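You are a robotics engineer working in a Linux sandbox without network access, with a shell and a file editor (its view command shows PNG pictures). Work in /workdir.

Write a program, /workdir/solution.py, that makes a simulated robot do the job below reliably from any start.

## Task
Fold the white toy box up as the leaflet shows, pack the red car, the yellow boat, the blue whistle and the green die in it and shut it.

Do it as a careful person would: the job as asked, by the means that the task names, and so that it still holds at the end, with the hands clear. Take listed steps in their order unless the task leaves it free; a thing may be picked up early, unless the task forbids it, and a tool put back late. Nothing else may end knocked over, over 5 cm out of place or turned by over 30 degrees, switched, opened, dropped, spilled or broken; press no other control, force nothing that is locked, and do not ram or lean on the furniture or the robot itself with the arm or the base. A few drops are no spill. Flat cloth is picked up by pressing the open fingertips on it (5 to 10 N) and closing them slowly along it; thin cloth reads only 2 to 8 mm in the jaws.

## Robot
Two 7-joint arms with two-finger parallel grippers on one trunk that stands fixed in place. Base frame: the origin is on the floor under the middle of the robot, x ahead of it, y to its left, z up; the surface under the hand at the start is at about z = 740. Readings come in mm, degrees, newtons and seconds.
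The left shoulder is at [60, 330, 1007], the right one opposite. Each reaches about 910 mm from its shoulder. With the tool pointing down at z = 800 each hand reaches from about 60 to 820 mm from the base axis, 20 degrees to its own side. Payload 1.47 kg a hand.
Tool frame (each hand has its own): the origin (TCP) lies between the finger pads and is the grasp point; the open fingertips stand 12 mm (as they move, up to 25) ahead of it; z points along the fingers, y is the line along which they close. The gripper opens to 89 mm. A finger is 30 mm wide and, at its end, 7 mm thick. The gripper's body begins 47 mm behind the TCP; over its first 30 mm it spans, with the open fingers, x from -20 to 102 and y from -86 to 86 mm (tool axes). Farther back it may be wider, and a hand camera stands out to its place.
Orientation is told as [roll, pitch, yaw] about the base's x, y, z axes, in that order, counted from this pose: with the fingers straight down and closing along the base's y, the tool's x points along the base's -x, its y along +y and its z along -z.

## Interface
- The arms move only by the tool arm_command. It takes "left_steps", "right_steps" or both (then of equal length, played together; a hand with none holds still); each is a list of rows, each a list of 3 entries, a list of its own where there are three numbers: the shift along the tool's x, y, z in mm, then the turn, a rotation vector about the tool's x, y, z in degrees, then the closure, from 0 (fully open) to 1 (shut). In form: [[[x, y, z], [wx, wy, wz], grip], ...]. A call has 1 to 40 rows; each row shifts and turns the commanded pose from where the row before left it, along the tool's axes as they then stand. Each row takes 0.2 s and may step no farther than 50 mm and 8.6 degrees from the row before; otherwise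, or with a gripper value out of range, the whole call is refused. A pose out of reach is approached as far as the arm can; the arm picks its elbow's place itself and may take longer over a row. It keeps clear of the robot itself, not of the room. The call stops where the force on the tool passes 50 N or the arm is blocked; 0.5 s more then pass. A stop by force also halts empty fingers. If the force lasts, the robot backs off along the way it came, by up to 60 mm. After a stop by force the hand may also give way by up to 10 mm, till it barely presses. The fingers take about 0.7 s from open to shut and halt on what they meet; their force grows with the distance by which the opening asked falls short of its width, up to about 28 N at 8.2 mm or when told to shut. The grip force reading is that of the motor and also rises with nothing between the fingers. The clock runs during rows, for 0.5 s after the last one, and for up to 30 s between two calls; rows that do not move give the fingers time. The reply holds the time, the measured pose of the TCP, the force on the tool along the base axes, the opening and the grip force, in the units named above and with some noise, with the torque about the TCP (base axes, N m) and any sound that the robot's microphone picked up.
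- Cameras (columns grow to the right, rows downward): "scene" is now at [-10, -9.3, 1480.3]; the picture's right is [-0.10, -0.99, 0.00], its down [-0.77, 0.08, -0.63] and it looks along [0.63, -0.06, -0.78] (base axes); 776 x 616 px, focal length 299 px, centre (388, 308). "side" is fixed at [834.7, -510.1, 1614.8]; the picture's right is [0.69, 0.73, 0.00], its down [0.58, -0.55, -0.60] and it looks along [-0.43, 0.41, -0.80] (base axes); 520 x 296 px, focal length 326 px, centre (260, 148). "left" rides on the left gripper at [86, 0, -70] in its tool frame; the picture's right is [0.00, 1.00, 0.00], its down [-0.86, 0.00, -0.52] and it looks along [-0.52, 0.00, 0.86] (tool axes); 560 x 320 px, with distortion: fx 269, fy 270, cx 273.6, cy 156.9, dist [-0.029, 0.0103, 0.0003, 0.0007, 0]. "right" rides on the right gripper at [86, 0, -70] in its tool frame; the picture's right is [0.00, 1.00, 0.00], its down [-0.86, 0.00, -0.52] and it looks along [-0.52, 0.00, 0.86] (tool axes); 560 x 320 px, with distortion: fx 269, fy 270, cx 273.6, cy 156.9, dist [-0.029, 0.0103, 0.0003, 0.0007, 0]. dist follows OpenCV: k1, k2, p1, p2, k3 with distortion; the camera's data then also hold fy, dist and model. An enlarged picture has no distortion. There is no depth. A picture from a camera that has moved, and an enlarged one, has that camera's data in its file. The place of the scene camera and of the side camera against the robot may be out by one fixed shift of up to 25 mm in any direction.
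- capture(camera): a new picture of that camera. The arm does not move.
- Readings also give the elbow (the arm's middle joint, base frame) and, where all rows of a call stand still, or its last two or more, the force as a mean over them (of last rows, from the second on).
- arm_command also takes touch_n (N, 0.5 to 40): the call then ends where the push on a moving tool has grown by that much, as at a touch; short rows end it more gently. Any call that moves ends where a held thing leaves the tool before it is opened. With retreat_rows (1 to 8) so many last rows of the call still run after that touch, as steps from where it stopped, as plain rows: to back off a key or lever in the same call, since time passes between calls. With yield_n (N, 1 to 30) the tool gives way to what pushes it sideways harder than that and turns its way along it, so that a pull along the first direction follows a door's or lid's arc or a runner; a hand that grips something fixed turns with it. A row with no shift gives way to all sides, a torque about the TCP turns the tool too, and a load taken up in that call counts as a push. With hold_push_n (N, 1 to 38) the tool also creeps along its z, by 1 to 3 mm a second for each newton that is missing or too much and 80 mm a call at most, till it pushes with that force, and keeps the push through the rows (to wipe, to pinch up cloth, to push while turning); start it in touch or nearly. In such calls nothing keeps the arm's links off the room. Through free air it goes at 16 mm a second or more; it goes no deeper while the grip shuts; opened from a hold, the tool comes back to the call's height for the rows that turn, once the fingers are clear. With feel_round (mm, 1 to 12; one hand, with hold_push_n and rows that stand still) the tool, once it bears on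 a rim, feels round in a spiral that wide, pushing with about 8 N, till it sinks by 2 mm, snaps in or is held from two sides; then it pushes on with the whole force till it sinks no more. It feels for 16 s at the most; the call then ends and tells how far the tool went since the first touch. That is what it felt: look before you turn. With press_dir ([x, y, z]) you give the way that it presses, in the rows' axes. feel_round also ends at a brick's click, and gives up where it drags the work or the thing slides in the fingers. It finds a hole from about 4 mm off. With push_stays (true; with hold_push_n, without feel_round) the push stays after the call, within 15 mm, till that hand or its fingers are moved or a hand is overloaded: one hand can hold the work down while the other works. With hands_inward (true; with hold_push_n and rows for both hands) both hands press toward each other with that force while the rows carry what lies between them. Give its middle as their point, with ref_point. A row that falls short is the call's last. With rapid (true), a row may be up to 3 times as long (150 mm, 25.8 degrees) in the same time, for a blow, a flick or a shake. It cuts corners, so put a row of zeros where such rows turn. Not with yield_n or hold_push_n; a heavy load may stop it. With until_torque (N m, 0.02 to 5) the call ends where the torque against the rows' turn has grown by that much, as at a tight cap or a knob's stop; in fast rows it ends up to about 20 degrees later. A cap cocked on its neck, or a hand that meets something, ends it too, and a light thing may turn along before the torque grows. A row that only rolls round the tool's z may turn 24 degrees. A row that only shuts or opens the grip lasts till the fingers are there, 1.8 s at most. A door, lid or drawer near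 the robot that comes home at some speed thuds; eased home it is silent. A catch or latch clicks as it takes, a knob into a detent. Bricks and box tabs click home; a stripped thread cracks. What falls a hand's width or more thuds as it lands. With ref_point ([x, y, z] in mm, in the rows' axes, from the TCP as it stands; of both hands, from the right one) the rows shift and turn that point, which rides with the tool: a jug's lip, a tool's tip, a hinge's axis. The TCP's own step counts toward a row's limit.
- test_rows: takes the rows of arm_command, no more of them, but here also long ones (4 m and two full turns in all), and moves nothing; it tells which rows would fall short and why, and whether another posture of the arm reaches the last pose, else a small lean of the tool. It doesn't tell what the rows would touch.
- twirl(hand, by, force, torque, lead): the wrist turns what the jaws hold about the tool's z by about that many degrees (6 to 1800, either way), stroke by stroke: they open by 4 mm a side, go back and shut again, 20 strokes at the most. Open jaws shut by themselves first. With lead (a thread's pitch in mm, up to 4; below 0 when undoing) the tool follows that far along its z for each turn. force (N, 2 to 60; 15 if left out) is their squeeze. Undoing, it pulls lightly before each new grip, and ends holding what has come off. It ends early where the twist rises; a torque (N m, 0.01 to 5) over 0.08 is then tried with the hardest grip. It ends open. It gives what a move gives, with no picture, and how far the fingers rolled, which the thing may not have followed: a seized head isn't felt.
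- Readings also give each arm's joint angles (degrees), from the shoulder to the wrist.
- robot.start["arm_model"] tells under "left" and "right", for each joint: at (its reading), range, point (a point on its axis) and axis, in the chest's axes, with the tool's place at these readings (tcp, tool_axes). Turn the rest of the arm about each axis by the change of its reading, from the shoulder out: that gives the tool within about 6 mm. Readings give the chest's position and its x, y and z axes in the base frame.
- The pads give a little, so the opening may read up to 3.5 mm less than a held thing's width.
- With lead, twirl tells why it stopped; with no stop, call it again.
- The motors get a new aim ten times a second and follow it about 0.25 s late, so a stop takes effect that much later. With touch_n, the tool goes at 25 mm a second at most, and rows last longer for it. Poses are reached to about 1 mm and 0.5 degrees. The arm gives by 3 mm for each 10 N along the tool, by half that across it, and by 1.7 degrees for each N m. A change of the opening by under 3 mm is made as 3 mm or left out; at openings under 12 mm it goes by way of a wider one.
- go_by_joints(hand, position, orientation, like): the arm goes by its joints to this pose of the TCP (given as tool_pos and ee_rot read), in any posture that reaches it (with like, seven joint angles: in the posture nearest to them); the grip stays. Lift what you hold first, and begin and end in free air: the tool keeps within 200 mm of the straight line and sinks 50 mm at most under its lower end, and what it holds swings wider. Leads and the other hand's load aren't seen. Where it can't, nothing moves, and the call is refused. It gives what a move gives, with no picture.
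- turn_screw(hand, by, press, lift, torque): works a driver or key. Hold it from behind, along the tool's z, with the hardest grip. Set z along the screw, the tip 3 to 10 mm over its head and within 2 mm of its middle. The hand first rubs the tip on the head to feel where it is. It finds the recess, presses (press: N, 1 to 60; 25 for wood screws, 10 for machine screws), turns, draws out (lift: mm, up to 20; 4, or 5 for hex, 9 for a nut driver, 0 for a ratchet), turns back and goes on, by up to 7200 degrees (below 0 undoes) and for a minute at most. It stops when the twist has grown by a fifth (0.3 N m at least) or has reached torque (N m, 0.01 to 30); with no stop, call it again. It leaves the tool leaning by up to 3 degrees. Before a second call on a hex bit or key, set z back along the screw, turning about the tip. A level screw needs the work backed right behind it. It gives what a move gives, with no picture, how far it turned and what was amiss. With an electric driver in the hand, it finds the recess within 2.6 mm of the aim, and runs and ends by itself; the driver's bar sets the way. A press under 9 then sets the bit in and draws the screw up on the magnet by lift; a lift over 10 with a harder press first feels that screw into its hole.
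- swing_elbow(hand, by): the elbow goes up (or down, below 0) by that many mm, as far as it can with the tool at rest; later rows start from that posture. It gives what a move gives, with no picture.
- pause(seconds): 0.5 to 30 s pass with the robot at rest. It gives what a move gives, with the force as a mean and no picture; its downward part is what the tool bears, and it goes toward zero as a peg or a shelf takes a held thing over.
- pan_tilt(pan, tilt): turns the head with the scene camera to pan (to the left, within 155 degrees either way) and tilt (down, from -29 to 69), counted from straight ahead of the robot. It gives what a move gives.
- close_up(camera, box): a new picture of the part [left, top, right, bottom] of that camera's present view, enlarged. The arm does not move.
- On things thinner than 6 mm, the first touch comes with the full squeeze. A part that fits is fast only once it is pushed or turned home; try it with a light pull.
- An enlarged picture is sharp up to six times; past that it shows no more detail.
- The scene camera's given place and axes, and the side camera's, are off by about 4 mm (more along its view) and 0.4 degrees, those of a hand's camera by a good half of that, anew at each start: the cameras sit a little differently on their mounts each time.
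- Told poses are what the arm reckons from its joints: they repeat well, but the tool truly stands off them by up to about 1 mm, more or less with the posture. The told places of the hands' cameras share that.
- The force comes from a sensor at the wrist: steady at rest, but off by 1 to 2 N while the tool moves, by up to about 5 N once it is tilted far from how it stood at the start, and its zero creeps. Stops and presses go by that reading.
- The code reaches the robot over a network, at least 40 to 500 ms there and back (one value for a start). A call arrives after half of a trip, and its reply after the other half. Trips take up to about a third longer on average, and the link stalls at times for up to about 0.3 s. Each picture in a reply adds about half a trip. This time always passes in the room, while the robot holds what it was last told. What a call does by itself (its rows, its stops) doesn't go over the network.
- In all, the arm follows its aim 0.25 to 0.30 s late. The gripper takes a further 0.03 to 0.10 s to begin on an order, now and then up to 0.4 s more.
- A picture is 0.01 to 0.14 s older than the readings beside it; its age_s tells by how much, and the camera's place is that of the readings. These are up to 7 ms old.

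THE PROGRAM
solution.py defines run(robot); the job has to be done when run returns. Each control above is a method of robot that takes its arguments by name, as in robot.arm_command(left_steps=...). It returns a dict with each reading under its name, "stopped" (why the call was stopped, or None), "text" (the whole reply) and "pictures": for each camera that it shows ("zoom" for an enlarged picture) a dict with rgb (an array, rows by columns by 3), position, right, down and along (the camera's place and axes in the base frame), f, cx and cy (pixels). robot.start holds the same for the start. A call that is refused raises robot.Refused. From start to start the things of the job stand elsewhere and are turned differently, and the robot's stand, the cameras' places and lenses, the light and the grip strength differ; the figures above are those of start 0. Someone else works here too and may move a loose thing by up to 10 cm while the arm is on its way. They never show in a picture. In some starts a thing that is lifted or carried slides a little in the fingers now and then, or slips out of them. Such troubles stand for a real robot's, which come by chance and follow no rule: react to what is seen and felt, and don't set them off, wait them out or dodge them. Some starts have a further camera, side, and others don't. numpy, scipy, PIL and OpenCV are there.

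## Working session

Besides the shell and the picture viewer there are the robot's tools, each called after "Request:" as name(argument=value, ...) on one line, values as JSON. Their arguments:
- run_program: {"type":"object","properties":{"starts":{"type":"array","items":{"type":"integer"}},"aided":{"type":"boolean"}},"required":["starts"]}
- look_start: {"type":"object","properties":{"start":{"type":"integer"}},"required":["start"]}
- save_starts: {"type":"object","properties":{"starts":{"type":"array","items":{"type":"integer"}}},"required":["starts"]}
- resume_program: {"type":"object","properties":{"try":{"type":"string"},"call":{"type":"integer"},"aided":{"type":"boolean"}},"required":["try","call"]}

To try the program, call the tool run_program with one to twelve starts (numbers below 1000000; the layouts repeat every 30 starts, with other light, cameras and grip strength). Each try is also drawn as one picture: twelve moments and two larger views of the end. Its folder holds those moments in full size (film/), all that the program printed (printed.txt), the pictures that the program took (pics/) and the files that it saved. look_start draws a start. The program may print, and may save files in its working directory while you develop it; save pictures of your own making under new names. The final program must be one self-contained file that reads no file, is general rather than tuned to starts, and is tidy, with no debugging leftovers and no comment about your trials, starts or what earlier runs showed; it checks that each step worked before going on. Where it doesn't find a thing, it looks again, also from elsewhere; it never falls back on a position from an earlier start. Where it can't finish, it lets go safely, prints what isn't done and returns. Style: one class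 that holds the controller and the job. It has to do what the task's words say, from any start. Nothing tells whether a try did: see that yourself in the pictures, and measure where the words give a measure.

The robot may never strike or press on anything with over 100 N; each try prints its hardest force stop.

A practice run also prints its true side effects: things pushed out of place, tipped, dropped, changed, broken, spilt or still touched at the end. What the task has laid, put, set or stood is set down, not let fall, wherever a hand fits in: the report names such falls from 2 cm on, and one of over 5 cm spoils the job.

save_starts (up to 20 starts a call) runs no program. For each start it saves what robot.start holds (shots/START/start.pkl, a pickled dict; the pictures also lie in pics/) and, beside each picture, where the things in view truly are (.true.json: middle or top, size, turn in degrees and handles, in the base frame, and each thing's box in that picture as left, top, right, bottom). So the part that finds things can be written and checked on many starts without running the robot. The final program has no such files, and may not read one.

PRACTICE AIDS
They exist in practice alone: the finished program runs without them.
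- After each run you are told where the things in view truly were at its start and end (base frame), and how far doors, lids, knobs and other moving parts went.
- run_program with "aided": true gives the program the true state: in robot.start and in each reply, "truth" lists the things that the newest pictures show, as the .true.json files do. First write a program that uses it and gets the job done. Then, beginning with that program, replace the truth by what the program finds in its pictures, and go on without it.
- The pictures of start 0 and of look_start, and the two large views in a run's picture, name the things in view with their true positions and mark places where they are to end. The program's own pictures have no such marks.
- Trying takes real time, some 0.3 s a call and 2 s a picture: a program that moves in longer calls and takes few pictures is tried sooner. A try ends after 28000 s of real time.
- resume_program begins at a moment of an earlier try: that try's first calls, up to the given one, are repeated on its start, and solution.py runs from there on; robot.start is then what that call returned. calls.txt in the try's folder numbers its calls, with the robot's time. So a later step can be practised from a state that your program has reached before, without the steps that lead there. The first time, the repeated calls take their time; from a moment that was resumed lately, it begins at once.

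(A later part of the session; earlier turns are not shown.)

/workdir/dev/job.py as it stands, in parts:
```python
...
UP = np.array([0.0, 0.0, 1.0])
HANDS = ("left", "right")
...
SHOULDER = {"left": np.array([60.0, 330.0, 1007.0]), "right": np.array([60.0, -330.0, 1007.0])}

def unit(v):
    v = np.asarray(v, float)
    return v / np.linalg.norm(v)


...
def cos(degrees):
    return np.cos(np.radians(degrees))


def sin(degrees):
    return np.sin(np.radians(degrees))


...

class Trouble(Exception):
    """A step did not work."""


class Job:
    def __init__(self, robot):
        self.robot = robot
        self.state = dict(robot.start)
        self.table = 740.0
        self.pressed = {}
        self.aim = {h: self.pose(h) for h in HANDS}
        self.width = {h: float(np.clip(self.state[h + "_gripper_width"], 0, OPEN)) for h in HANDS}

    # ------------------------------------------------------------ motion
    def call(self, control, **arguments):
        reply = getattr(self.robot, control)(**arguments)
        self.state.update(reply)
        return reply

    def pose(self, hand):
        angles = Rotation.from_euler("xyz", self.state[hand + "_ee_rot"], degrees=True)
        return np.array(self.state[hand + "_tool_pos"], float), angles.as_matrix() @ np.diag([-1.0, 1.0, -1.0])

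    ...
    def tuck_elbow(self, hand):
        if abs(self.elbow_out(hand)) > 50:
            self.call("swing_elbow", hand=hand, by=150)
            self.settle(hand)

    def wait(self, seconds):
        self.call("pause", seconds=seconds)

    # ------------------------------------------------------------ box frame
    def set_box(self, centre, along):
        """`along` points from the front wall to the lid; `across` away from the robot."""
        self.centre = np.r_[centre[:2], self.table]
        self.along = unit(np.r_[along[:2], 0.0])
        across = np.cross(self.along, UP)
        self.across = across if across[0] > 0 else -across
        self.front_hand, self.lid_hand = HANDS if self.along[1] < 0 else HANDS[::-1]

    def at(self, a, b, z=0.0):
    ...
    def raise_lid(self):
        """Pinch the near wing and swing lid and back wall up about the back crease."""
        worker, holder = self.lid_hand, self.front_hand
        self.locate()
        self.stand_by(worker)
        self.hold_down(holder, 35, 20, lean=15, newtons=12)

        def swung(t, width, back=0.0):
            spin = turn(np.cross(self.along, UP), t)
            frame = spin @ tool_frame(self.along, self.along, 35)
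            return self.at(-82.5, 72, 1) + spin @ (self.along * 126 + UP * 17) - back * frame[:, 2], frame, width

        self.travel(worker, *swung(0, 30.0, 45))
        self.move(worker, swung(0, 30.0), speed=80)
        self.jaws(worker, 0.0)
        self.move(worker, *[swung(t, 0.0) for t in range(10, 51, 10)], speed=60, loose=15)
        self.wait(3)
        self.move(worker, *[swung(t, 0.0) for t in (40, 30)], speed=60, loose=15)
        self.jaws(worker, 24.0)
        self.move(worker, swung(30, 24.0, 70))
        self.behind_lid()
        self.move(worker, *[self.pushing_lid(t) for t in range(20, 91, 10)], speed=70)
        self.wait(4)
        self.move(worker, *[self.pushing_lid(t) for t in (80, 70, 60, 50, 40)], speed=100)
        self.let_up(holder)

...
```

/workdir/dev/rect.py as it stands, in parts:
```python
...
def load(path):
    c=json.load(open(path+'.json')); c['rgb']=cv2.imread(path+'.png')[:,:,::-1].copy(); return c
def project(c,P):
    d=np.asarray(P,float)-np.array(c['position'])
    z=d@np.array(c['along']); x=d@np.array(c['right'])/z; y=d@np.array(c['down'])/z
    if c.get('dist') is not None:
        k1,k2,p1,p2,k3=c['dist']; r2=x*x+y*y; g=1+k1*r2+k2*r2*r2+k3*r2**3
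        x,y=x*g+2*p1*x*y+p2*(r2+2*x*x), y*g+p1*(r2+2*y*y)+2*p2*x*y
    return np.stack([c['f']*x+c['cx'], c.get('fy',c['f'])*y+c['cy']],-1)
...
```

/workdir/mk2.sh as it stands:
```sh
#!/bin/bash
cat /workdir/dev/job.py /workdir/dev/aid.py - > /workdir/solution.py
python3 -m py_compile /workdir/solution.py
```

```bash
cd /workdir; tail -40 solution.py; cat shots/1/pics/*scene*.true.json | python3 -c "
import json,sys
for t in json.load(sys.stdin): print(t)
" | cut -c1-330; ls shots/1 shots/1/pics; ls runs | tail -5; ls runs/050*/ runs/050*/pics | head -40
```

```text
        d=np.asarray(P,float)-c['position']; z=d@np.array(c['along'])
        u=c['cx']+c['f']*(d@np.array(c['right']))/z; v=c['cy']+c['f']*(d@np.array(c['down']))/z
        H,W=c['rgb'].shape[:2]; w=c['f']*size/z/2; hh=w*H/W
        u=np.clip(u,w,W-w); v=np.clip(v,hh,H-hh)
        s.call('close_up',camera=cam,box=[int(u-w),int(v-hh),int(u+w),int(v+hh)])
    def locate(s):
        if 'white toy box' not in s.T: s.cap()
        b=s.T['white toy box']; yaw=b['yaw']
        ax=[t['axis'] for k,t in s.T.items() if k in('front wall','back wall') and s.fresh[k]==s.fresh['white toy box']]
        s.set_box(np.array(b['centre']),np.array([-sin(yaw),cos(yaw),0]))
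    def unwind(s):
        for h,y in (('left',260),('right',-260)):
            s.call('go_by_joints',hand=h,position=[430.,y,1000.],orientation=[0,0,180.],like=[10.,5,0,100,0,75,15])
            s.settle(h); print(s.state[h+'_joint angles'])


def staged(robot,body):
    """dev: log to a file so that the reply stays short"""
    import contextlib,traceback
    with open('log.txt','w') as f, contextlib.redirect_stdout(f):
        j=Aid(robot)
        try: body(j)
        except Exception:
            print(traceback.format_exc()[-500:])
            try: j.zoom()
            except Exception: pass
        j.angles()
    print(''.join(open('log.txt').readlines()[-2:]))
def run(robot): staged(robot,body)
def body(j):
    j.cap(); j.set_box(np.array([533.,52,741]),np.array([0,-1.,0]))
    def show():
        print('   ',[j.T.get(k,{}).get('now') for k in ('back wall','lid','lid flap')],j.T['lid']['centre'],j.T['lid flap']['centre'],j.force(h))
    h=j.lid_hand
    show()
    for i in range(11):
        j.shift(h,2.5*UP,speed=20,loose=40); show()
    j.shift(h,50*UP,loose=40); show()
    j.wait(10); j.cap(); show()
    print({k:v for k,v in j.T['lid'].items()})
time_s
things
shots/1:
pics
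start.pkl

shots/1/pics:
000_left.json
000_left.png
000_left.true.json
000_right.json
000_right.png
000_right.true.json
000_scene.json
000_scene.png
000_scene.true.json
000_side.json
000_side.png
000_side.true.json
046_start1
047_start1
048_start1
049_start1
050_start1
runs/050_start1/:
calls.txt
film
film.png
log.txt
pics
printed.txt
solution.py

runs/050_start1/pics:
327_scene.json
327_scene.png
341_scene.json
341_scene.png
```

View /workdir/dev/leaf.png

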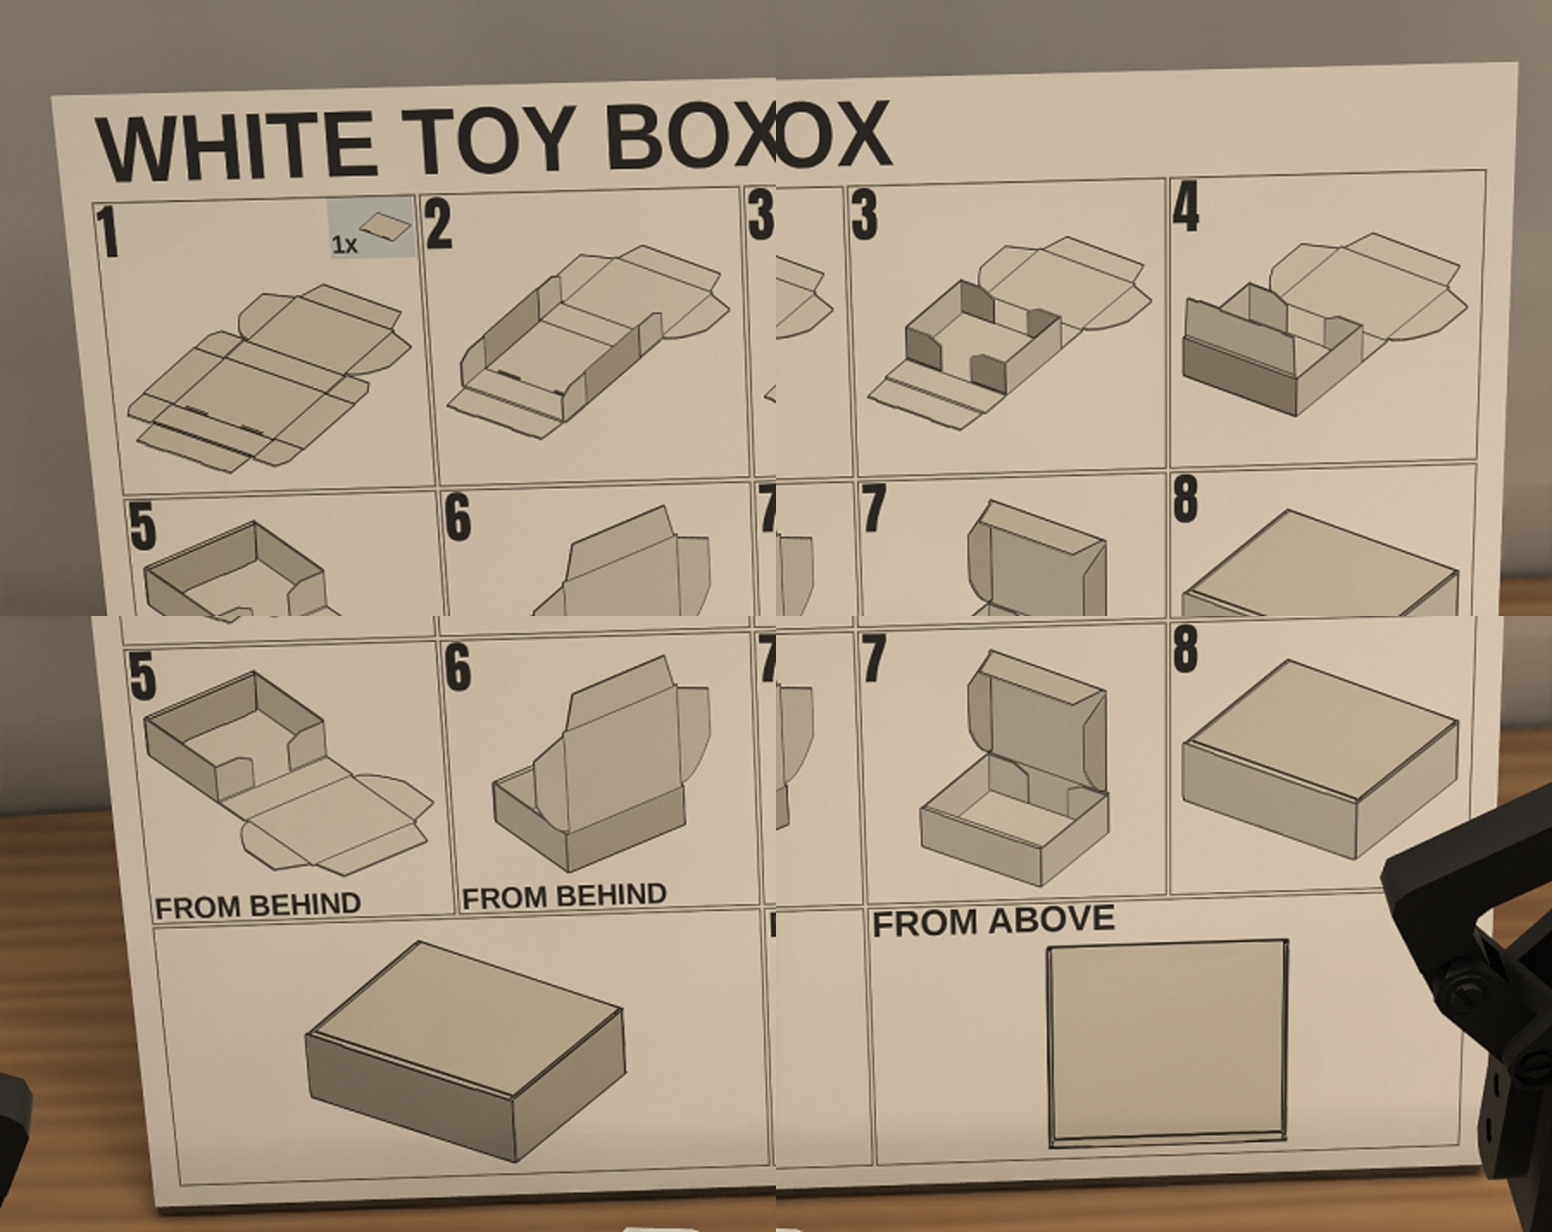

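```bash
cd /workdir
python3 - <<'EOF'
import cv2,glob,numpy as np
fs=['runs/035_start1/pics/162_zoom.png','runs/044_start1/pics/260_zoom.png','runs/045_start1/pics/277_zoom.png','runs/046_start1/pics/311_zoom.png']
ims=[cv2.imread(f) for f in fs]
print([i is None for i in ims])
cv2.imwrite('dev/m.png',np.vstack([np.hstack(ims[:2]),np.hstack(ims[2:])]))
EOF
cat runs/035_start1/pics/162_zoom.json; ls runs/035_start1/pics; python3 -c "
import json
d=json.load(open('shots/1/pics/000_scene.true.json'))
for t in d['things']: print(str(t)[:300])
"
```

```text
[False, False, False, False]
{"position": [-10.1, 7.6, 1480.1], "right": [0.0826, -0.9966, 0.0], "down": [-0.7766, -0.0644, -0.6267], "along": [0.6246, 0.0518, -0.7792], "f": 2310.4, "cx": 461.9, "cy": 221.8, "age_s": 0.021}151_scene.json
151_scene.png
158_zoom.json
158_zoom.png
162_zoom.json
162_zoom.png
{'name': 'white toy box', 'centre': [557.0, 73.0, 741.0], 'size': [172.0, 144.0, 2.0], 'yaw': 179.0, 'tilt': 0, 'foot_top_z': [740.0, 742.0], 'box': [345, 282, 410, 341]}
{'name': 'red car', 'centre': [514.0, 417.0, 749.0], 'size': [52.0, 28.0, 19.0], 'yaw': -73.0, 'tilt': 0, 'foot_top_z': [740.0, 759.0], 'box': [228, 307, 251, 321]}
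{'name': 'white toy box inside', 'top': [557.0, 72.0, 742.0], 'size': [146.0, 111.0], 'yaw': 179.0}
{'name': 'yellow boat', 'centre': [820.0, -345.0, 750.0], 'size': [55.0, 26.0, 20.0], 'yaw': -41.0, 'tilt': 0, 'foot_top_z': [740.0, 760.0], 'box': [525, 240, 539, 252]}
{'name': 'blue whistle', 'centre': [647.0, -408.0, 748.0], 'size': [48.0, 24.0, 17.0], 'yaw': -94.0, 'tilt': 0, 'foot_top_z': [740.0, 757.0], 'box': [557, 286, 579, 297]}
{'name': 'green die', 'centre': [678.0, 366.0, 750.0], 'size': [20.0, 20.0, 20.0], 'yaw': 95.0, 'tilt': 0, 'foot_top_z': [740.0, 760.0], 'box': [272, 261, 282, 271]}
{'name': 'white toy box inner wall', 'centre': [561.0, 227.0, 741.0], 'handles': [[561.0, 245.0, 741.0]], 'moves': 'turns', 'axis': [1.0, -0.02, 0.0], 'pivot': [560.0, 202.0, 741.0], 'now': -0.0, 'shut_open': [90.0, 0.0], 'box': [301, 280, 335, 333]}
{'name': 'white toy box right front ear', 'centre': [448.0, 174.0, 741.0], 'handles': [[453.0, 197.0, 741.0]], 'moves': 'turns', 'axis': [1.0, -0.02, 0.0], 'pivot': [446.0, 145.0, 741.0], 'now': -0.0, 'shut_open': [90.0, 0.0], 'box': [317, 334, 345, 354]}
{'name': 'white toy box wall top', 'centre': [560.0, 199.0, 741.0], 'moves': 'turns', 'axis': [1.0, -0.02, 0.0], 'pivot': [560.0, 197.0, 741.0], 'now': -0.0, 'shut_open': [90.0, 0.0], 'box': [321, 281, 337, 333]}
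{'name': 'white toy box front wall', 'centre': [559.0, 171.0, 741.0], 'moves': 'turns', 'axis': [1.0, -0.02, 0.0], 'pivot': [559.0, 145.0, 741.0], 'now': -0.0, 'shut_open': [90.0, 0.0], 'box': [323, 280, 356, 336]}
{'name': 'white toy box right lid wing', 'centre': [450.0, -121.0, 741.0], 'handles': [[433.0, -133.0, 741.0]], 'moves': 'turns', 'axis': [0.02, 1.0, 0.0], 'pivot': [470.0, -118.0, 741.0], 'now': 0.0, 'shut_open': [90.0, 0.0], 'box': [429, 341, 484, 362]}
{'name': 'white toy box lid flap', 'centre': [550.0, -210.0, 741.0], 'handles': [[550.0, -225.0, 741.0]], 'moves': 'turns', 'axis': [-1.0, 0.02, 0.0], 'pivot': [551.0, -188.0, 741.0], 'now': 0.0, 'shut_open': [90.0, 0.0], 'box': [483, 294, 505, 345]}
{'name': 'white toy box right side', 'centre': [445.0, 75.0, 741.0], 'moves': 'turns', 'axis': [0.02, 1.0, 0.0], 'pivot': [471.0, 75.0, 741.0], 'now': -0.0, 'shut_open': [90.0, 0.0], 'box': [341, 335, 404, 360]}
{'name': 'white toy box left front ear', 'centre': [671.0, 169.0, 741.0], 'handles': [[661.0, 192.0, 741.0]], 'moves': 'turns', 'axis': [1.0, -0.02, 0.0], 'pivot': [671.0, 140.0, 741.0], 'now': -0.0, 'shut_open': [90.0, 0.0], 'box': [335, 267, 360, 282]}
{'name': 'white toy box lid', 'centre': [552.0, -120.0, 741.0], 'moves': 'turns', 'axis': [-1.0, 0.02, 0.0], 'pivot': [554.0, -51.0, 741.0], 'now': 0.0, 'shut_open': [90.0, 0.0], 'box': [427, 288, 486, 347]}
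{'name': 'white toy box right back ear', 'centre': [443.0, -22.0, 741.0], 'handles': [[447.0, -43.0, 741.0]], 'moves': 'turns', 'axis': [-1.0, 0.02, 0.0], 'pivot': [443.0, 6.0, 741.0], 'now': 0.0, 'shut_open': [90.0, 0.0], 'box': [402, 341, 428, 361]}
```

View /workdir/dev/m.png

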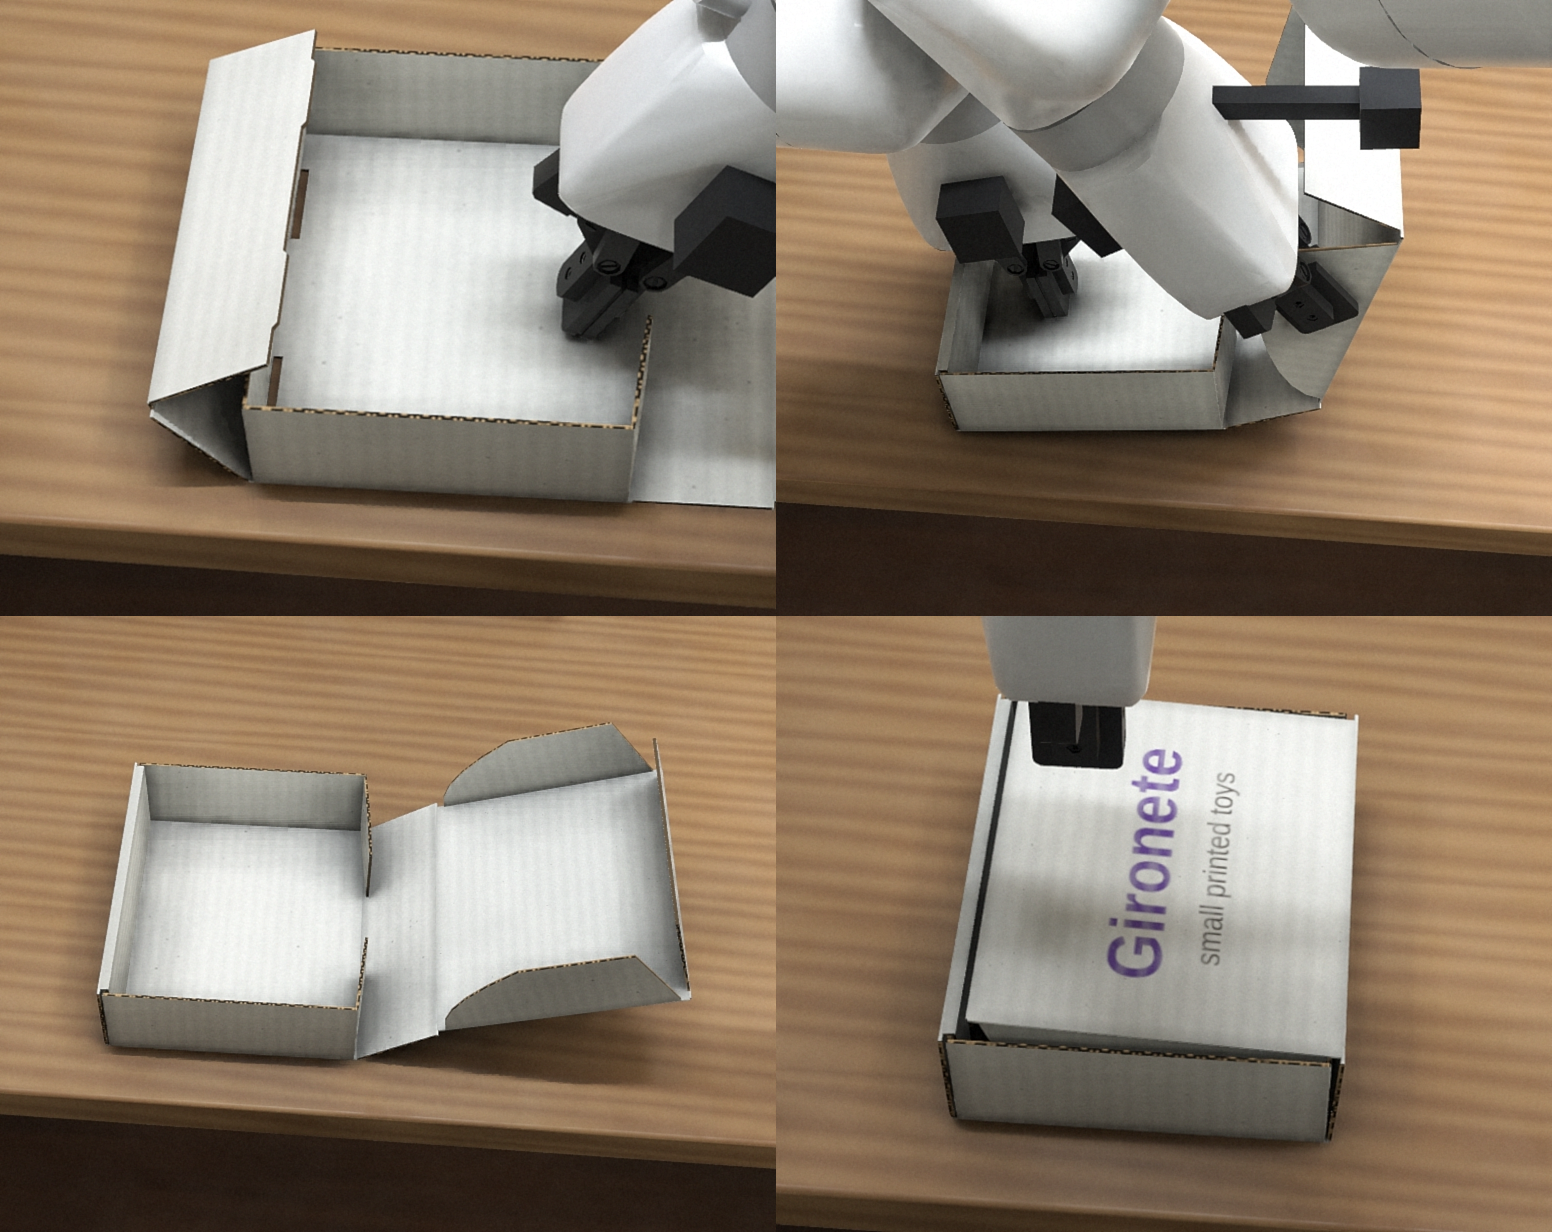

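```bash
cd /workdir; python3 - <<'EOF'
import json,pickle,numpy as np,cv2,sys
sys.path.insert(0,'dev')
from rect import project
tiles=[]
for s in range(20):
    st=pickle.load(open(f'shots/{s}/start.pkl','rb')); c=st['pictures']['scene']
    T={t['name']:t for t in json.load(open(f'shots/{s}/pics/000_scene.true.json'))['things']}
    b=T['white toy box']; l,t,r,bo=b['box']; rgb=c['rgb'].astype(float)
    white=np.median(rgb[t+10:bo-10,l+10:r-10].reshape(-1,3),0)
    out=''
    for n in ('red car','yellow boat','blue whistle','green die'):
        if n in T:
            l,t,r,bo=T[n]['box']; p=rgb[t:bo,l:r].reshape(-1,3)/white
            hsv=cv2.cvtColor(p[None].astype(np.float32),cv2.COLOR_RGB2HSV)[0]
            k=hsv[:,1]*hsv[:,2]
            h0={'r':0,'y':48,'b':215,'g':135}[n[0]]
            m=(abs((hsv[:,0]-h0+180)%360-180)<(14 if n[0] in 'ry' else 40))
            q=np.median(p[m],0) if m.any() else np.zeros(3)
            h=cv2.cvtColor(q[None,None].astype(np.float32),cv2.COLOR_RGB2HSV)[0,0]
            out+=' %s(%d,%d)h%.0f/%.2f/%.2f'%(n[0],*T[n]['centre'][:2],*h)
            assert T[n]['size']=={'r':[52,28,19],'y':[55,26,20],'b':[48,24,17],'g':[20,20,20]}[n[0]]
    print(s,b['centre'][:2],b['yaw'],white.astype(int),out)
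    if s==0: print([n for n in T if 'white' not in n])
names=set()
for s in range(20):
    for cam in('scene','side'):
        try: names|={t['name'] for t in json.load(open(f'shots/{s}/pics/000_{cam}.true.json'))['things'] if 'white toy' not in t['name']}
        except FileNotFoundError: pass
print(names)
EOF
cat dev/tops.py; python3 dev/tops.py 0 4 5 6 8 13
```

```text
0 [565.0, -50.0] 146.0 [241 228 205]  r(571,210)h5/0.64/0.73 y(433,-435)h46/0.54/0.93 b(682,-296)h198/0.41/0.81 g(551,407)h100/0.31/0.66
['red car', 'yellow boat', 'blue whistle', 'green die']
1 [557.0, 73.0] 179.0 [233 235 230]  r(514,417)h5/0.64/0.65 y(820,-345)h45/0.51/0.85 b(647,-408)h196/0.45/0.84 g(678,366)h101/0.29/0.65
2 [606.0, -5.0] 148.0 [232 233 226]  r(650,374)h4/0.63/0.68 y(559,-332)h46/0.51/0.99 b(683,-329)h182/0.38/0.73 g(503,163)h98/0.28/0.78
3 [623.0, 91.0] 143.0 [255 255 254]  r(635,339)h5/0.66/0.73 y(590,-243)h55/0.45/1.00 b(502,-234)h189/0.39/0.97 g(513,366)h96/0.44/0.57
4 [528.0, -16.0] -5.0 [212 192 170]  r(402,342)h5/0.66/0.54 y(594,-256)h46/0.58/0.70 b(733,-248)h198/0.57/0.96 g(527,325)h103/0.29/0.79
5 [627.0, 62.0] 172.0 [235 242 237]  r(632,335)h7/0.65/0.71 y(690,-357)h45/0.51/0.93 b(816,-241)h185/0.40/0.79 g(635,275)h95/0.32/0.69
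6 [565.0, 76.0] -164.0 [235 231 221]  r(403,69)h5/0.53/0.70 y(738,-352)h46/0.55/0.83 b(681,-280)h195/0.52/0.89 g(541,306)h99/0.36/0.61
import sys; sys.path.insert(0,'/workdir/dev')
from rect import *
import pickle
ims=[]
for s in map(int,sys.argv[1:]):
    c=pickle.load(open(f'shots/{s}/start.pkl','rb'))['pictures']['scene']
    k=2.8
    X,Y=np.meshgrid(np.arange(1050,150,-k),np.arange(700,-700,-k),indexing='ij')
    uv=project(c,np.stack([X,Y,740+0*X],-1)).astype(np.float32)
    im=cv2.remap(np.ascontiguousarray(c['rgb']),uv[...,0]-.5,uv[...,1]-.5,cv2.INTER_CUBIC)
    for x in range(200,1100,200):
        r=int((1050-x)/k); im[r,::6]=(0,255,255); cv2.putText(im,str(x),(0,r),0,.35,(0,255,255))
    for y in range(-500,601,500):
        r=int((700-y)/k); im[::6,r]=(0,255,255)
    cv2.putText(im,str(s),(30,20),0,.7,(255,0,0),2)
    ims.append(im)
while len(ims)%3: ims.append(ims[0]*0)
cv2.imwrite('dev/m.png',np.vstack([np.hstack(ims[i:i+3]) for i in range(0,len(ims),3)])[:,:,::-1])Traceback (most recent call last):
  File "<stdin>", line 13, in <module>
KeyError: 'box'
```

View /workdir/dev/m.png

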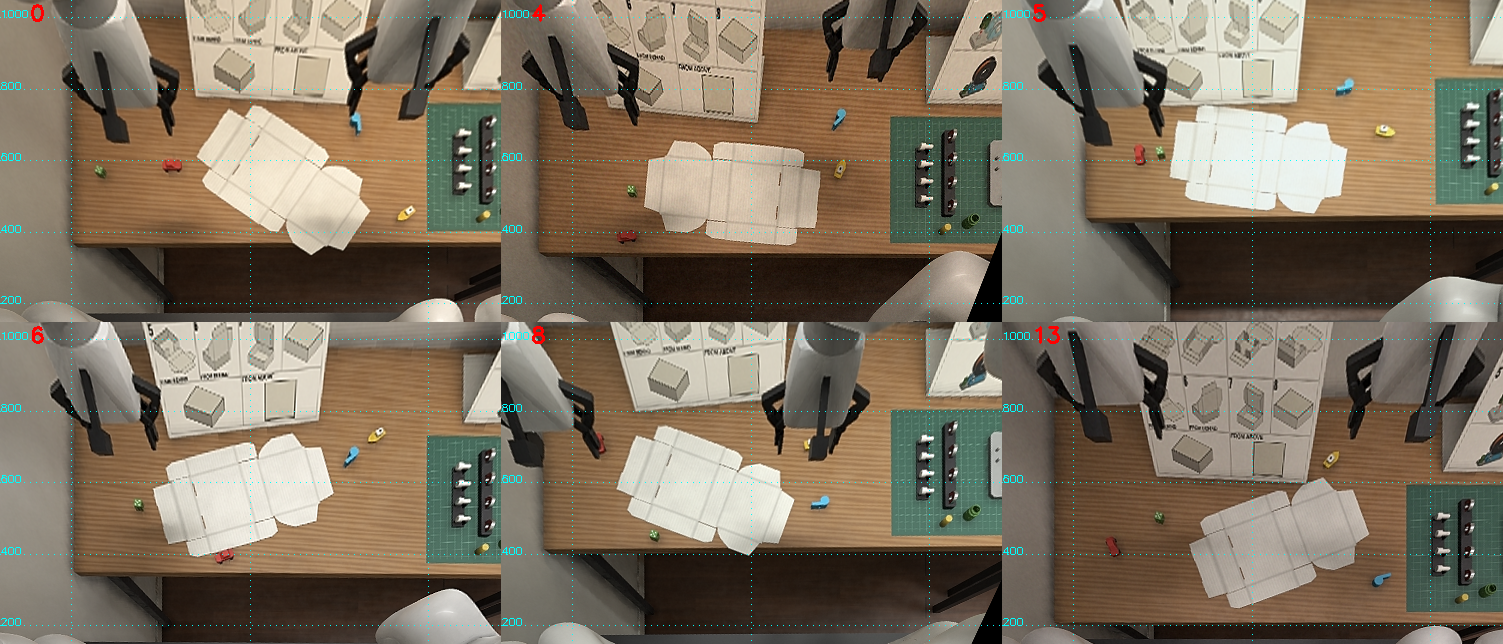

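```bash
cd /workdir; cp dev/job.py dev/job_v1.py; python3 - <<'EOF'
s=open('dev/job.py').read()
s=s.replace('''

def unit(v):''','''

# The blank, in mm from the middle of its floor: across it, and along it toward the lid.
# Each panel has its parent and its outline; the outline begins with the crease.
PANELS = {
    "floor": (None, [(-86, 72), (86, 72), (86, -72), (-86, -72)]),
    "front wall": ("floor", [(-86.5, -72), (86.5, -72), (86.5, -124.1), (-86.5, -124.1)]),
    "wall top": ("front wall", [(-86, -124.1), (86, -124.1), (86, -128.9), (-86, -128.9)]),
    "inner wall": ("wall top", [(-84, -128.9), (84, -128.9), (81, -180.5), (-81, -180.5)]),
    "back wall": ("floor", [(-86, 72), (86, 72), (86, 124.1), (-86, 124.1)]),
    "lid": ("back wall", [(-83.3, 124.1), (83.3, 124.1), (83.3, 261.1), (-83.3, 261.1)]),
    "flap": ("lid", [(-78.5, 261.1), (78.5, 261.1), (66.5, 305.5), (-66.5, 305.5)]),
}
SIDES = {"near": -1, "far": 1}
PANELS.update({
    side + name: (parent.replace("*", side), [(sign * a, b) for a, b in outline])
    for side, sign in SIDES.items() for name, parent, outline in [
        (" side", "floor", [(86, -70.5), (86, 70.5), (138.3, 70.5), (138.3, -70.5)]),
        (" front ear", "* side", [(88, -69.7), (137, -69.7), (137, -110), (127, -130), (88, -130)]),
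        (" back ear", "* side", [(88, 69.7), (137, 69.7), (137, 106.5), (127, 126.5), (88, 126.5)]),
        (" wing", "lid", [(82.5, 257), (82.5, 129), (100, 136), (114, 154), (127.5, 178), (127.5, 239)])]})
POSE = {"x": 30.0, "y": 30.0, "yaw": 10.0}
MOUNT = ("dx", "dy", "dz", "rx", "ry", "rz")


def unit(v):''',1)
s=s.replace('''class Trouble(''','''def project(picture, points):
    """Pixel of each base-frame point."""
    rays = np.asarray(points, float) - picture["position"]
    depth = np.maximum(rays @ picture["along"], 1.0)
    x, y = rays @ picture["right"] / depth, rays @ picture["down"] / depth
    if picture.get("dist") is not None:
        k1, k2, p1, p2, k3 = picture["dist"]
        r2 = np.minimum(x * x + y * y, 2.0)
        gain = 1 + r2 * (k1 + r2 * (k2 + r2 * k3))
        x, y = x * gain + 2 * p1 * x * y + p2 * (r2 + 2 * x * x), y * gain + p1 * (r2 + 2 * y * y) + 2 * p2 * x * y
    return np.stack([picture["f"] * x + picture["cx"], picture.get("fy", picture["f"]) * y + picture["cy"]], -1)


def sample(image, pixels):
    pixels = (pixels - 0.5).astype(np.float32)
    return cv2.remap(image, pixels[..., 0], pixels[..., 1], cv2.INTER_LINEAR)


def remounted(picture, model):
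    """The picture with its camera shifted and turned by the model's mount errors."""
    errors = np.array([model.get(k, 0.0) for k in MOUNT])
    spin = Rotation.from_rotvec(errors[3:], degrees=True).as_matrix()
    return {**picture, "position": picture["position"] + errors[:3], **{k: spin @ picture[k] for k in ("right", "down", "along")}}


def hinge(outline, degrees):
    """The motion that folds a panel up about its crease."""
    start, end, beyond = (np.r_[corner, 0.0] for corner in outline[:3])
    axis = (end - start) * np.sign(np.cross(end - start, beyond - start)[2])
    motion = np.eye(4)
    motion[:3, :3] = cv2.Rodrigues(unit(axis) * np.radians(degrees))[0]
    motion[:3, 3] = start - motion[:3, :3] @ start
    return motion


def rim(outline):
    """Points round a panel, with the outward direction at each."""
    corners = np.array(outline, float)
    points, normals = [], []
    for start, end in zip(corners, np.roll(corners, -1, 0)):
        count = int(np.linalg.norm(end - start) / 6)
        normal = unit([end[1] - start[1], start[0] - end[0]])
        points += [start + (end - start) * (i + 1) / (count + 1) for i in range(count)]
        normals += [normal * np.sign(normal @ (start - corners.mean(0)))] * count
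    return np.array(points), np.array(normals)


class Trouble(''',1)
s=s.replace('''    # ------------------------------------------------------------ box frame
''','''    # ------------------------------------------------------------ seeing the box
    def panel_frames(self, model):
        """Each panel's motion from the flat drawing to the base frame."""
        along = np.array([cos(model["yaw"]), sin(model["yaw"]), 0.0])
        base = np.eye(4)
        base[:3] = np.column_stack([np.cross(along, UP) * np.sign(along[1]), along, UP, [model["x"], model["y"], self.table + 0.8]])
        frames = {None: base}
        for name, (parent, outline) in PANELS.items():
            frames[name] = frames[parent] @ hinge(outline, model[name])
        return np.array([frames[name] for name in PANELS])

    def behind_arms(self, picture, points):
        """Which points the arms hide from this camera."""
        eye = picture["position"]
        rays = points - eye
        lengths = np.linalg.norm(rays, axis=-1)
        hidden = np.zeros(points.shape[:-1], bool)
        for hand in HANDS:
            place, frame = self.pose(hand)
            elbow, wrist = np.array(self.state[hand + "_elbow"]), place - 250 * frame[:, 2]
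            jaw = frame[:, 1] * self.state[hand + "_gripper_width"] / 2
            links = [(place + side * jaw + 8 * frame[:, 2], place + side * jaw - 45 * frame[:, 2], 22) for side in (-1, 1)]
            if picture["camera"] != hand:
                links += [(place - 70 * frame[:, 2], wrist, 60), (wrist, elbow, 75), (elbow, SHOULDER[hand], 80),
                          (place + frame @ [86, 0, -70], place + frame @ [50, 0, -110], 30)]
            for start, end, radius in links:
                for ball in np.linspace(start, end, int(np.linalg.norm(end - start) / radius * 2) + 2) - eye:
                    depth = rays @ ball / lengths
                    hidden |= (ball @ ball - depth ** 2 < radius ** 2) & (depth > 0) & (depth < lengths)
        return hidden

    def panel_hits(self, frames, eye, points):
        """For each panel and point, how far beyond the point the ray from the eye meets the panel."""
        hits = []
        for frame, (_, outline) in zip(frames, PANELS.values()):
            start, rays = (eye - frame[:3, 3]) @ frame[:3, :3], (points - eye) @ frame[:3, :3]
            share = -start[2] / np.where(abs(rays[:, 2]) < 1e-6, 1e-6, rays[:, 2])
            corners = np.array(outline, float)
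            edges, spots = np.roll(corners, -1, 0) - corners, (start + share[:, None] * rays)[:, None, :2] - corners
            turns = edges[:, 0] * spots[..., 1] - edges[:, 1] * spots[..., 0]
            inside = (turns > 0).all(1) | (turns < 0).all(1)
            hits.append(np.where(inside, (share - 1) * np.linalg.norm(rays, axis=1), np.inf))
        return np.array(hits)

    def edges(self, picture, model, span):
        """Where the model's visible edges should be, and how the picture darkens across them within `span` mm."""
        view, frames = remounted(picture, model), self.panel_frames(model)
        eye, own = view["position"], frames[self.rim_panel]
        faces = 0.8 * np.sign(np.einsum("ij,ij->i", eye - own[:, :3, 3], own[:, :3, 2]))
        flat = np.column_stack([self.rim_point, faces, np.ones(len(own))])
        points = np.einsum("ijk,ik->ij", own[:, :3], flat)
        outward = np.einsum("ijk,ik->ij", own[:, :3, :2], self.rim_normal)
        others = np.arange(len(PANELS))[:, None] != self.rim_panel
        covered = ((self.panel_hits(frames, eye, points - 2 * outward) < 0) & others).any(0)
        continued = ((self.panel_hits(frames, eye, points + 3 * outward) < 12) & others).any(0)
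        pixels = project(view, points)
        normals = (project(view, points + np.cross(outward, own[:, :3, 2])) - pixels) @ [[0, -1], [1, 0]]
        normals *= np.sign(np.einsum("ij,ij->i", normals, project(view, points + outward) - pixels))[:, None]
        normals /= np.maximum(np.linalg.norm(normals, axis=1, keepdims=True), 1e-9)
        inside = ((pixels > 6) & (pixels < np.array(picture["rgb"].shape[1::-1]) - 6)).all(1)
        seen = inside & ~covered & ~continued & ~self.behind_arms(view, points)
        if seen.sum() < 25:
            raise Trouble("the box is hidden")
        scale = view["f"] / np.linalg.norm(points[seen] - eye, axis=1).mean()
        offsets = np.arange(-int(2 * span * scale) - 4, int(2 * span * scale) + 5) / 2
        profile = sample(picture["white"], pixels[seen, None] + offsets[:, None] * normals[seen, None])
        steps = (profile[:, :-6] - profile[:, 6:]) / (np.maximum(profile[:, :-6], 0) + 40)
        best = np.argmax(steps * (1 - 0.5 * (offsets[3:-3] / offsets[-3]) ** 2), axis=1)
        peak = np.maximum(steps - 0.5 * steps[np.arange(len(best)), best, None], 0) * (abs(np.arange(steps.shape[1]) - best[:, None]) < 5)
        return {"panel": self.rim_panel[seen], "flat": flat[seen], "pixel": pixels[seen], "normal": normals[seen], "scale": scale,
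                "offset": peak @ offsets[3:-3] / (peak.sum(1) + 1e-9), "strength": np.clip(steps.max(1) / 0.3 - 0.2, 0, 1)}

    def fit(self, picture, model, free, spans=(10, 7, 4, 3, 2, 2)):
        """Adjust the `free` values of the model (name: how far it may be off) to the edges in the picture."""
        names, spread = list(free), np.array(list(free.values()))
        model, first = dict(model), np.array([model.get(name, 0.0) for name in free])
        values = first.copy()
        for span in spans:
            edges = self.edges(picture, model, span)

            def across_edges(trial):
                points = np.einsum("ijk,ik->ij", self.panel_frames(trial)[edges["panel"], :3], edges["flat"])
                return np.einsum("ij,ij->i", project(remounted(picture, trial), points) - edges["pixel"], edges["normal"])

            slopes = np.column_stack([across_edges({**model, name: value + 0.05}) / 0.05 for name, value in zip(names, values)])
            step = np.zeros(len(names))
            for tolerance in span * edges["scale"] * np.array([1, 0.5, 0.3, 0.2, 0.2]):
                weights = edges["strength"] / (1 + ((edges["offset"] - slopes @ step) / tolerance) ** 2) / tolerance ** 2 / 8
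                step = np.linalg.solve((slopes.T * weights) @ slopes + np.diag(spread ** -2.0),
                                       (slopes.T * weights) @ edges["offset"] + (first - values) / spread ** 2)
            values = values + step
            model.update(zip(names, values))
        return model

    def support(self, picture, model, panels=PANELS):
        """The share of these panels' visible edges that the picture bears out."""
        edges = self.edges(picture, model, 1.5)
        chosen = np.isin(edges["panel"], [i for i, name in enumerate(PANELS) if name in panels])
        return edges["strength"][chosen].sum() / (chosen.sum() + 3)

    def ground(self, low, high, step, height=0.0):
        """A grid of points over the table; its rows run along x."""
        x, y = np.meshgrid(np.arange(low[0], high[0], step), np.arange(low[1], high[1], step), indexing="ij")
        return np.stack([x, y, np.full_like(x, self.table + height, float)], -1)

    def silhouette(self, model, eye, grid):
        """The part of the grid that the box covers or hides from the eye."""
        mask = np.zeros(grid.shape[:2], np.uint8)
        for frame, (_, outline) in zip(self.panel_frames(model), PANELS.values()):
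            rays = np.array(outline) @ frame[:3, :2].T + frame[:3, 3] - eye
            cells = (eye + rays * (grid[0, 0, 2] - eye[2]) / rays[:, 2:] - grid[0, 0]) / (grid[1, 0, 0] - grid[0, 0, 0])
            cv2.fillConvexPoly(mask, np.round(cells[:, 1::-1] * 16).astype(np.int32), 1, shift=4)
        return mask

    def search(self, picture, model, yaws):
        """The place and yaw at which the box, as now folded, best matches the white in the picture."""
        grid = self.ground((-150, -750), (1250, 750), 4.0)
        white = sample(picture["white"], project(picture, grid))
        white = np.clip(white / np.percentile(white, 97), 0, 1)
        white[self.behind_arms(picture, grid)] = 0.3
        middle, best = np.array([model["x"], model["y"]]), (-np.inf, model)
        for yaw in yaws:
            shape = self.silhouette({**model, "yaw": yaw}, picture["position"], self.ground(middle - 340, middle + 340, 4.0))
            outer, inner = cv2.dilate(shape, np.ones((7, 7))) - shape, shape - cv2.erode(shape, np.ones((7, 7)))
            scores = cv2.matchTemplate(white, (inner / inner.sum() - outer / outer.sum()).astype(np.float32), cv2.TM_CCORR)
            _, score, _, (column, row) = cv2.minMaxLoc(scores)
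            if score > best[0]:
                best = score, {**model, "x": grid[row, column, 0] + 340, "y": grid[row, column, 1] + 340, "yaw": yaw}
        return best[1]

    def prepared(self, picture, camera):
        """A picture with its camera's data as arrays, the known mount error taken out and a whiteness channel."""
        rgb = picture["rgb"].astype(np.float32)
        picture = {**picture, **{k: np.array(picture[k], float) for k in ("position", "right", "down", "along")}}
        picture.update(camera=camera, white=cv2.GaussianBlur(2 * rgb[..., 2] - rgb[..., 0], (0, 0), 0.7))
        return remounted(picture, self.mount) if camera == "scene" else picture

    def capture(self, camera):
        return self.prepared(self.call("capture", camera=camera)["pictures"][camera], camera)

    def close_up(self, points):
        """An enlarged scene picture that holds these points."""
        size = np.array(self.overview["rgb"].shape[1::-1])
        pixels = project(self.overview, points)
        half = size * np.clip((np.ptp(pixels, axis=0) / size).max() / 2, 1 / 12, 1 / 2)
        middle = np.clip((pixels.min(0) + pixels.max(0)) / 2, half, size - half)
        reply = self.call("close_up", camera="scene", box=np.r_[middle - half, middle + half].round().astype(int).tolist())
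        return self.prepared(reply["pictures"]["zoom"], "scene")

    def corners(self, model):
        return np.vstack([np.array(outline) @ frame[:3, :2].T + frame[:3, 3]
                          for frame, (_, outline) in zip(self.panel_frames(model), PANELS.values())])

    # ------------------------------------------------------------ box frame
''',1)
s=s.replace('''        self.pressed = {}
''','''        self.pressed = {}
        self.mount = {}
        self.box = {"x": 500.0, "y": 0.0, "yaw": 90.0, **dict.fromkeys(PANELS, 0.0)}
        rims = [rim(outline) for _, outline in PANELS.values()]
        self.rim_point, self.rim_normal = (np.vstack(part) for part in zip(*rims))
        self.rim_panel = np.concatenate([[i] * len(points) for i, (points, _) in enumerate(rims)])
''',1)
open('dev/job.py','w').write(s)
EOF
cat > dev/vt.py <<'EOF'
import sys,json,pickle,time; sys.path.insert(0,'/workdir/dev')
from job import *
np.set_printoptions(precision=1,suppress=True,linewidth=200)
class Fake:
    def __init__(s,st): s.start=st
def shot(n):
    st=pickle.load(open(f'/workdir/shots/{n}/start.pkl','rb')); T={}
    for cam in('side','left','right','scene'):
        try: T.update({t['name'].replace('white toy box ',''):t for t in json.load(open(f'/workdir/shots/{n}/pics/000_{cam}.true.json'))['things']})
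        except FileNotFoundError: pass
    return Job(Fake(st)),st,T
def overlay(j,p,m):
    im=p['rgb'].copy(); e=j.edges(p,m,1.5)
    for q,s in zip(e['pixel'],e['strength']): cv2.circle(im,tuple(((q-.5)*16).astype(int)),24,(0,200,0) if s>.5 else (255,0,0),-1,cv2.LINE_AA,4)
    return im
EOF
cat > dev/t1.py <<'EOF'
from vt import *
for n in range(20):
    j,st,T=shot(n); p=j.prepared(st['pictures']['scene'],'scene'); t=time.time()
    m=j.search(p,j.box,range(0,360,3)); t1=time.time()-t
    m=j.fit(p,m,{**POSE,'dz':20.},spans=(20,14,10,7,5,4,4)); b=T['white toy box']
    print(n,b['centre'][:2],b['yaw'],np.array([m['x']-b['centre'][0],m['y']-b['centre'][1],(m['yaw']-90-b['yaw']+180)%360-180,m['dz']]),'%.2f %.1fs %.1fs'%(j.support(p,m),t1,time.time()-t-t1))
EOF
cd dev; python3 t1.py
```

```text
0 [565.0, -50.0] 146.0 [  4.5   8.1  -0.2 -10.5] 0.98 0.8s 0.2s
1 [557.0, 73.0] 179.0 [ 10.2   4.7  -0.3 -11.3] 0.98 0.7s 0.2s
2 [606.0, -5.0] 148.0 [-30.5  -1.6   0.1 -11.1] 0.97 0.7s 0.2s
3 [623.0, 91.0] 143.0 [-3.7 21.2 -0.  -5.3] 0.98 0.7s 0.2s
4 [528.0, -16.0] -5.0 [-17.7   7.6  -0.4   2.8] 0.99 0.7s 0.2s
5 [627.0, 62.0] 172.0 [-15.5 -17.3   0.1   3. ] 0.97 0.7s 0.2s
6 [565.0, 76.0] -164.0 [-14.4   2.6  -0.6  -3.6] 0.98 0.7s 0.2s
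7 [596.0, 38.0] -180.0 [-2.4  6.4 -0.   5. ] 0.99 0.7s 0.2s
8 [591.0, 186.0] 159.0 [10.8  0.4  0.7  6.3] 0.98 0.7s 0.2s
9 [499.0, 52.0] 6.0 [-13.1   9.3  -0.8  -3.9] 0.99 0.7s 0.2s
10 [590.0, 180.0] 151.0 [-15.6 -11.9  -0.4  -6.3] 0.98 0.7s 0.2s
11 [526.0, 55.0] -150.0 [19.1  6.5 -0.5  5. ] 0.98 0.7s 0.2s
12 [553.0, 47.0] -171.0 [-17.    9.6  -0.5  -5.7] 0.99 0.7s 0.2s
13 [416.0, -34.0] -160.0 [-1.8 16.2  0.1 -0.2] 0.98 0.7s 0.2s
14 [615.0, 82.0] 179.0 [-11.6  -4.   -0.5 -16.1] 0.98 0.8s 0.2s
15 [661.0, 72.0] 161.0 [ -1.4  -4.6   0.2 -13.8] 0.95 0.7s 0.2s
16 [612.0, 48.0] 177.0 [-18.9  -5.5   0.5   6.1] 0.99 0.7s 0.2s
17 [554.0, -29.0] 10.0 [  3.2 -20.4   0.7  -3.8] 0.99 0.7s 0.2s
18 [642.0, 101.0] 158.0 [  8.9   0.2  -0.6 -13.3] 0.97 0.7s 0.2s
19 [556.0, 162.0] -171.0 [-15.4 -12.3   0.   -8.6] 0.99 0.7s 0.2s
```

```bash
cd /workdir; grep ANGLES runs/045_start1/log.txt runs/035_start1/log.txt runs/046_start1/log.txt| cut -c1-220; cat > dev/t2.py <<'EOF'
from vt import *
from rect import load
j,st,T=shot(1)
p=j.prepared(st['pictures']['scene'],'scene')
m={**j.box,'x':557.,'y':73.,'yaw':269.}
m=j.fit(p,m,dict(dx=15,dy=15,dz=15,rx=.4,ry=.4,rz=.4),spans=(25,20,14,10,7,5,4,4)); j.mount={k:m[k] for k in MOUNT}; print(j.mount)
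tray={k:90. for k in PANELS if 'side' in k or 'ear ' in k.replace('near ','') +' '}
ims=[]
for f,ang in (('035_start1/pics/162',{'front wall':50,'wall top':60,'inner wall':60}),('045_start1/pics/277',{'front wall':90,'wall top':90,'inner wall':90,'back wall':30,'flap':90,'near wing':90,'far wing':90}),('046_start1/pics/311',{'front wall':90,'wall top':90,'inner wall':90,'back wall':90,'lid':90,'flap':90,'near wing':90,'far wing':90})):
    p=j.prepared(load('../runs/'+f+'_zoom'),'scene')
    m={**j.box,'x':530.,'y':50.,'yaw':270.,**tray,**ang}; t=time.time()
    m=j.fit(p,m,POSE,spans=(16,10))
    m=j.fit(p,m,{**POSE,**{k:10. for k in {**tray,**ang}}},spans=(10,7,7,4,3,2,2))
    print({k:round(float(v),1) for k,v in m.items() if v},j.support(p,m),time.time()-t)
    ims.append(overlay(j,p,m))
cv2.imwrite('m.png',np.hstack(ims[:2])[:,:,::-1])
EOF
cd dev; python3 t2.py
```

```text
runs/045_start1/log.txt:ANGLES Rs=89.3 Ls=88.8 fw=89.5 top=81.5 in=97.6 bw=34.6 lid=-15.8 flap=89.2 Lw=87.5 Rw=89.6 Lbe=84.9 Rbe=85.6
runs/035_start1/log.txt:ANGLES Rs=88.3 Ls=88.2 fw=51.9 top=27.4 in=72.5 bw=0.0 lid=-0.0 Lfe=88.8 Rfe=89.0 Lbe=81.4 Rbe=84.1
runs/046_start1/log.txt:ANGLES Rs=89.4 Ls=88.9 fw=89.5 top=81.5 in=97.6 bw=87.5 lid=88.9 flap=90.3 Lw=87.9 Rw=89.5 Rfe=89.6 Lbe=89.8 Rbe=89.5
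{'dx': np.float64(-0.9689329495667677), 'dy': np.float64(-10.321779398374936), 'dz': np.float64(-1.8959022646560224), 'rx': np.float64(0.21404558611999835), 'ry': np.float64(0.7949713828969206), 'rz': np.float64(0.26416762579503716)}
{'x': 522.1, 'y': 49.2, 'yaw': 271.1, 'front wall': 49.0, 'wall top': 50.2, 'inner wall': 51.6, 'near side': 88.0, 'near front ear': 88.2, 'near back ear': 85.5, 'far side': 91.2, 'far front ear': 95.2, 'far back ear': 90.0} 0.7866547588810258 0.33747291564941406
{'x': 533.3, 'y': 54.7, 'yaw': 270.8, 'front wall': 92.5, 'wall top': 91.2, 'inner wall': 90.0, 'back wall': 24.7, 'flap': 84.4, 'near side': 88.4, 'near front ear': 90.0, 'near back ear': 85.5, 'near wing': 89.8, 'far side': 91.7, 'far front ear': 90.0, 'far back ear': 82.7, 'far wing': 88.6} 0.7380208333333333 0.39922523498535156
{'x': 534.3, 'y': 51.3, 'yaw': 270.3, 'front wall': 90.2, 'wall top': 90.4, 'inner wall': 90.4, 'back wall': 87.9, 'lid': 91.1, 'flap': 90.0, 'near side': 89.3, 'near front ear': 90.0, 'near back ear': 90.0, 'near wing': 90.4, 'far side': 91.4, 'far front ear': 90.0, 'far back ear': 90.0, 'far wing': 90.0} 0.921685536702474 0.416363000869751
```

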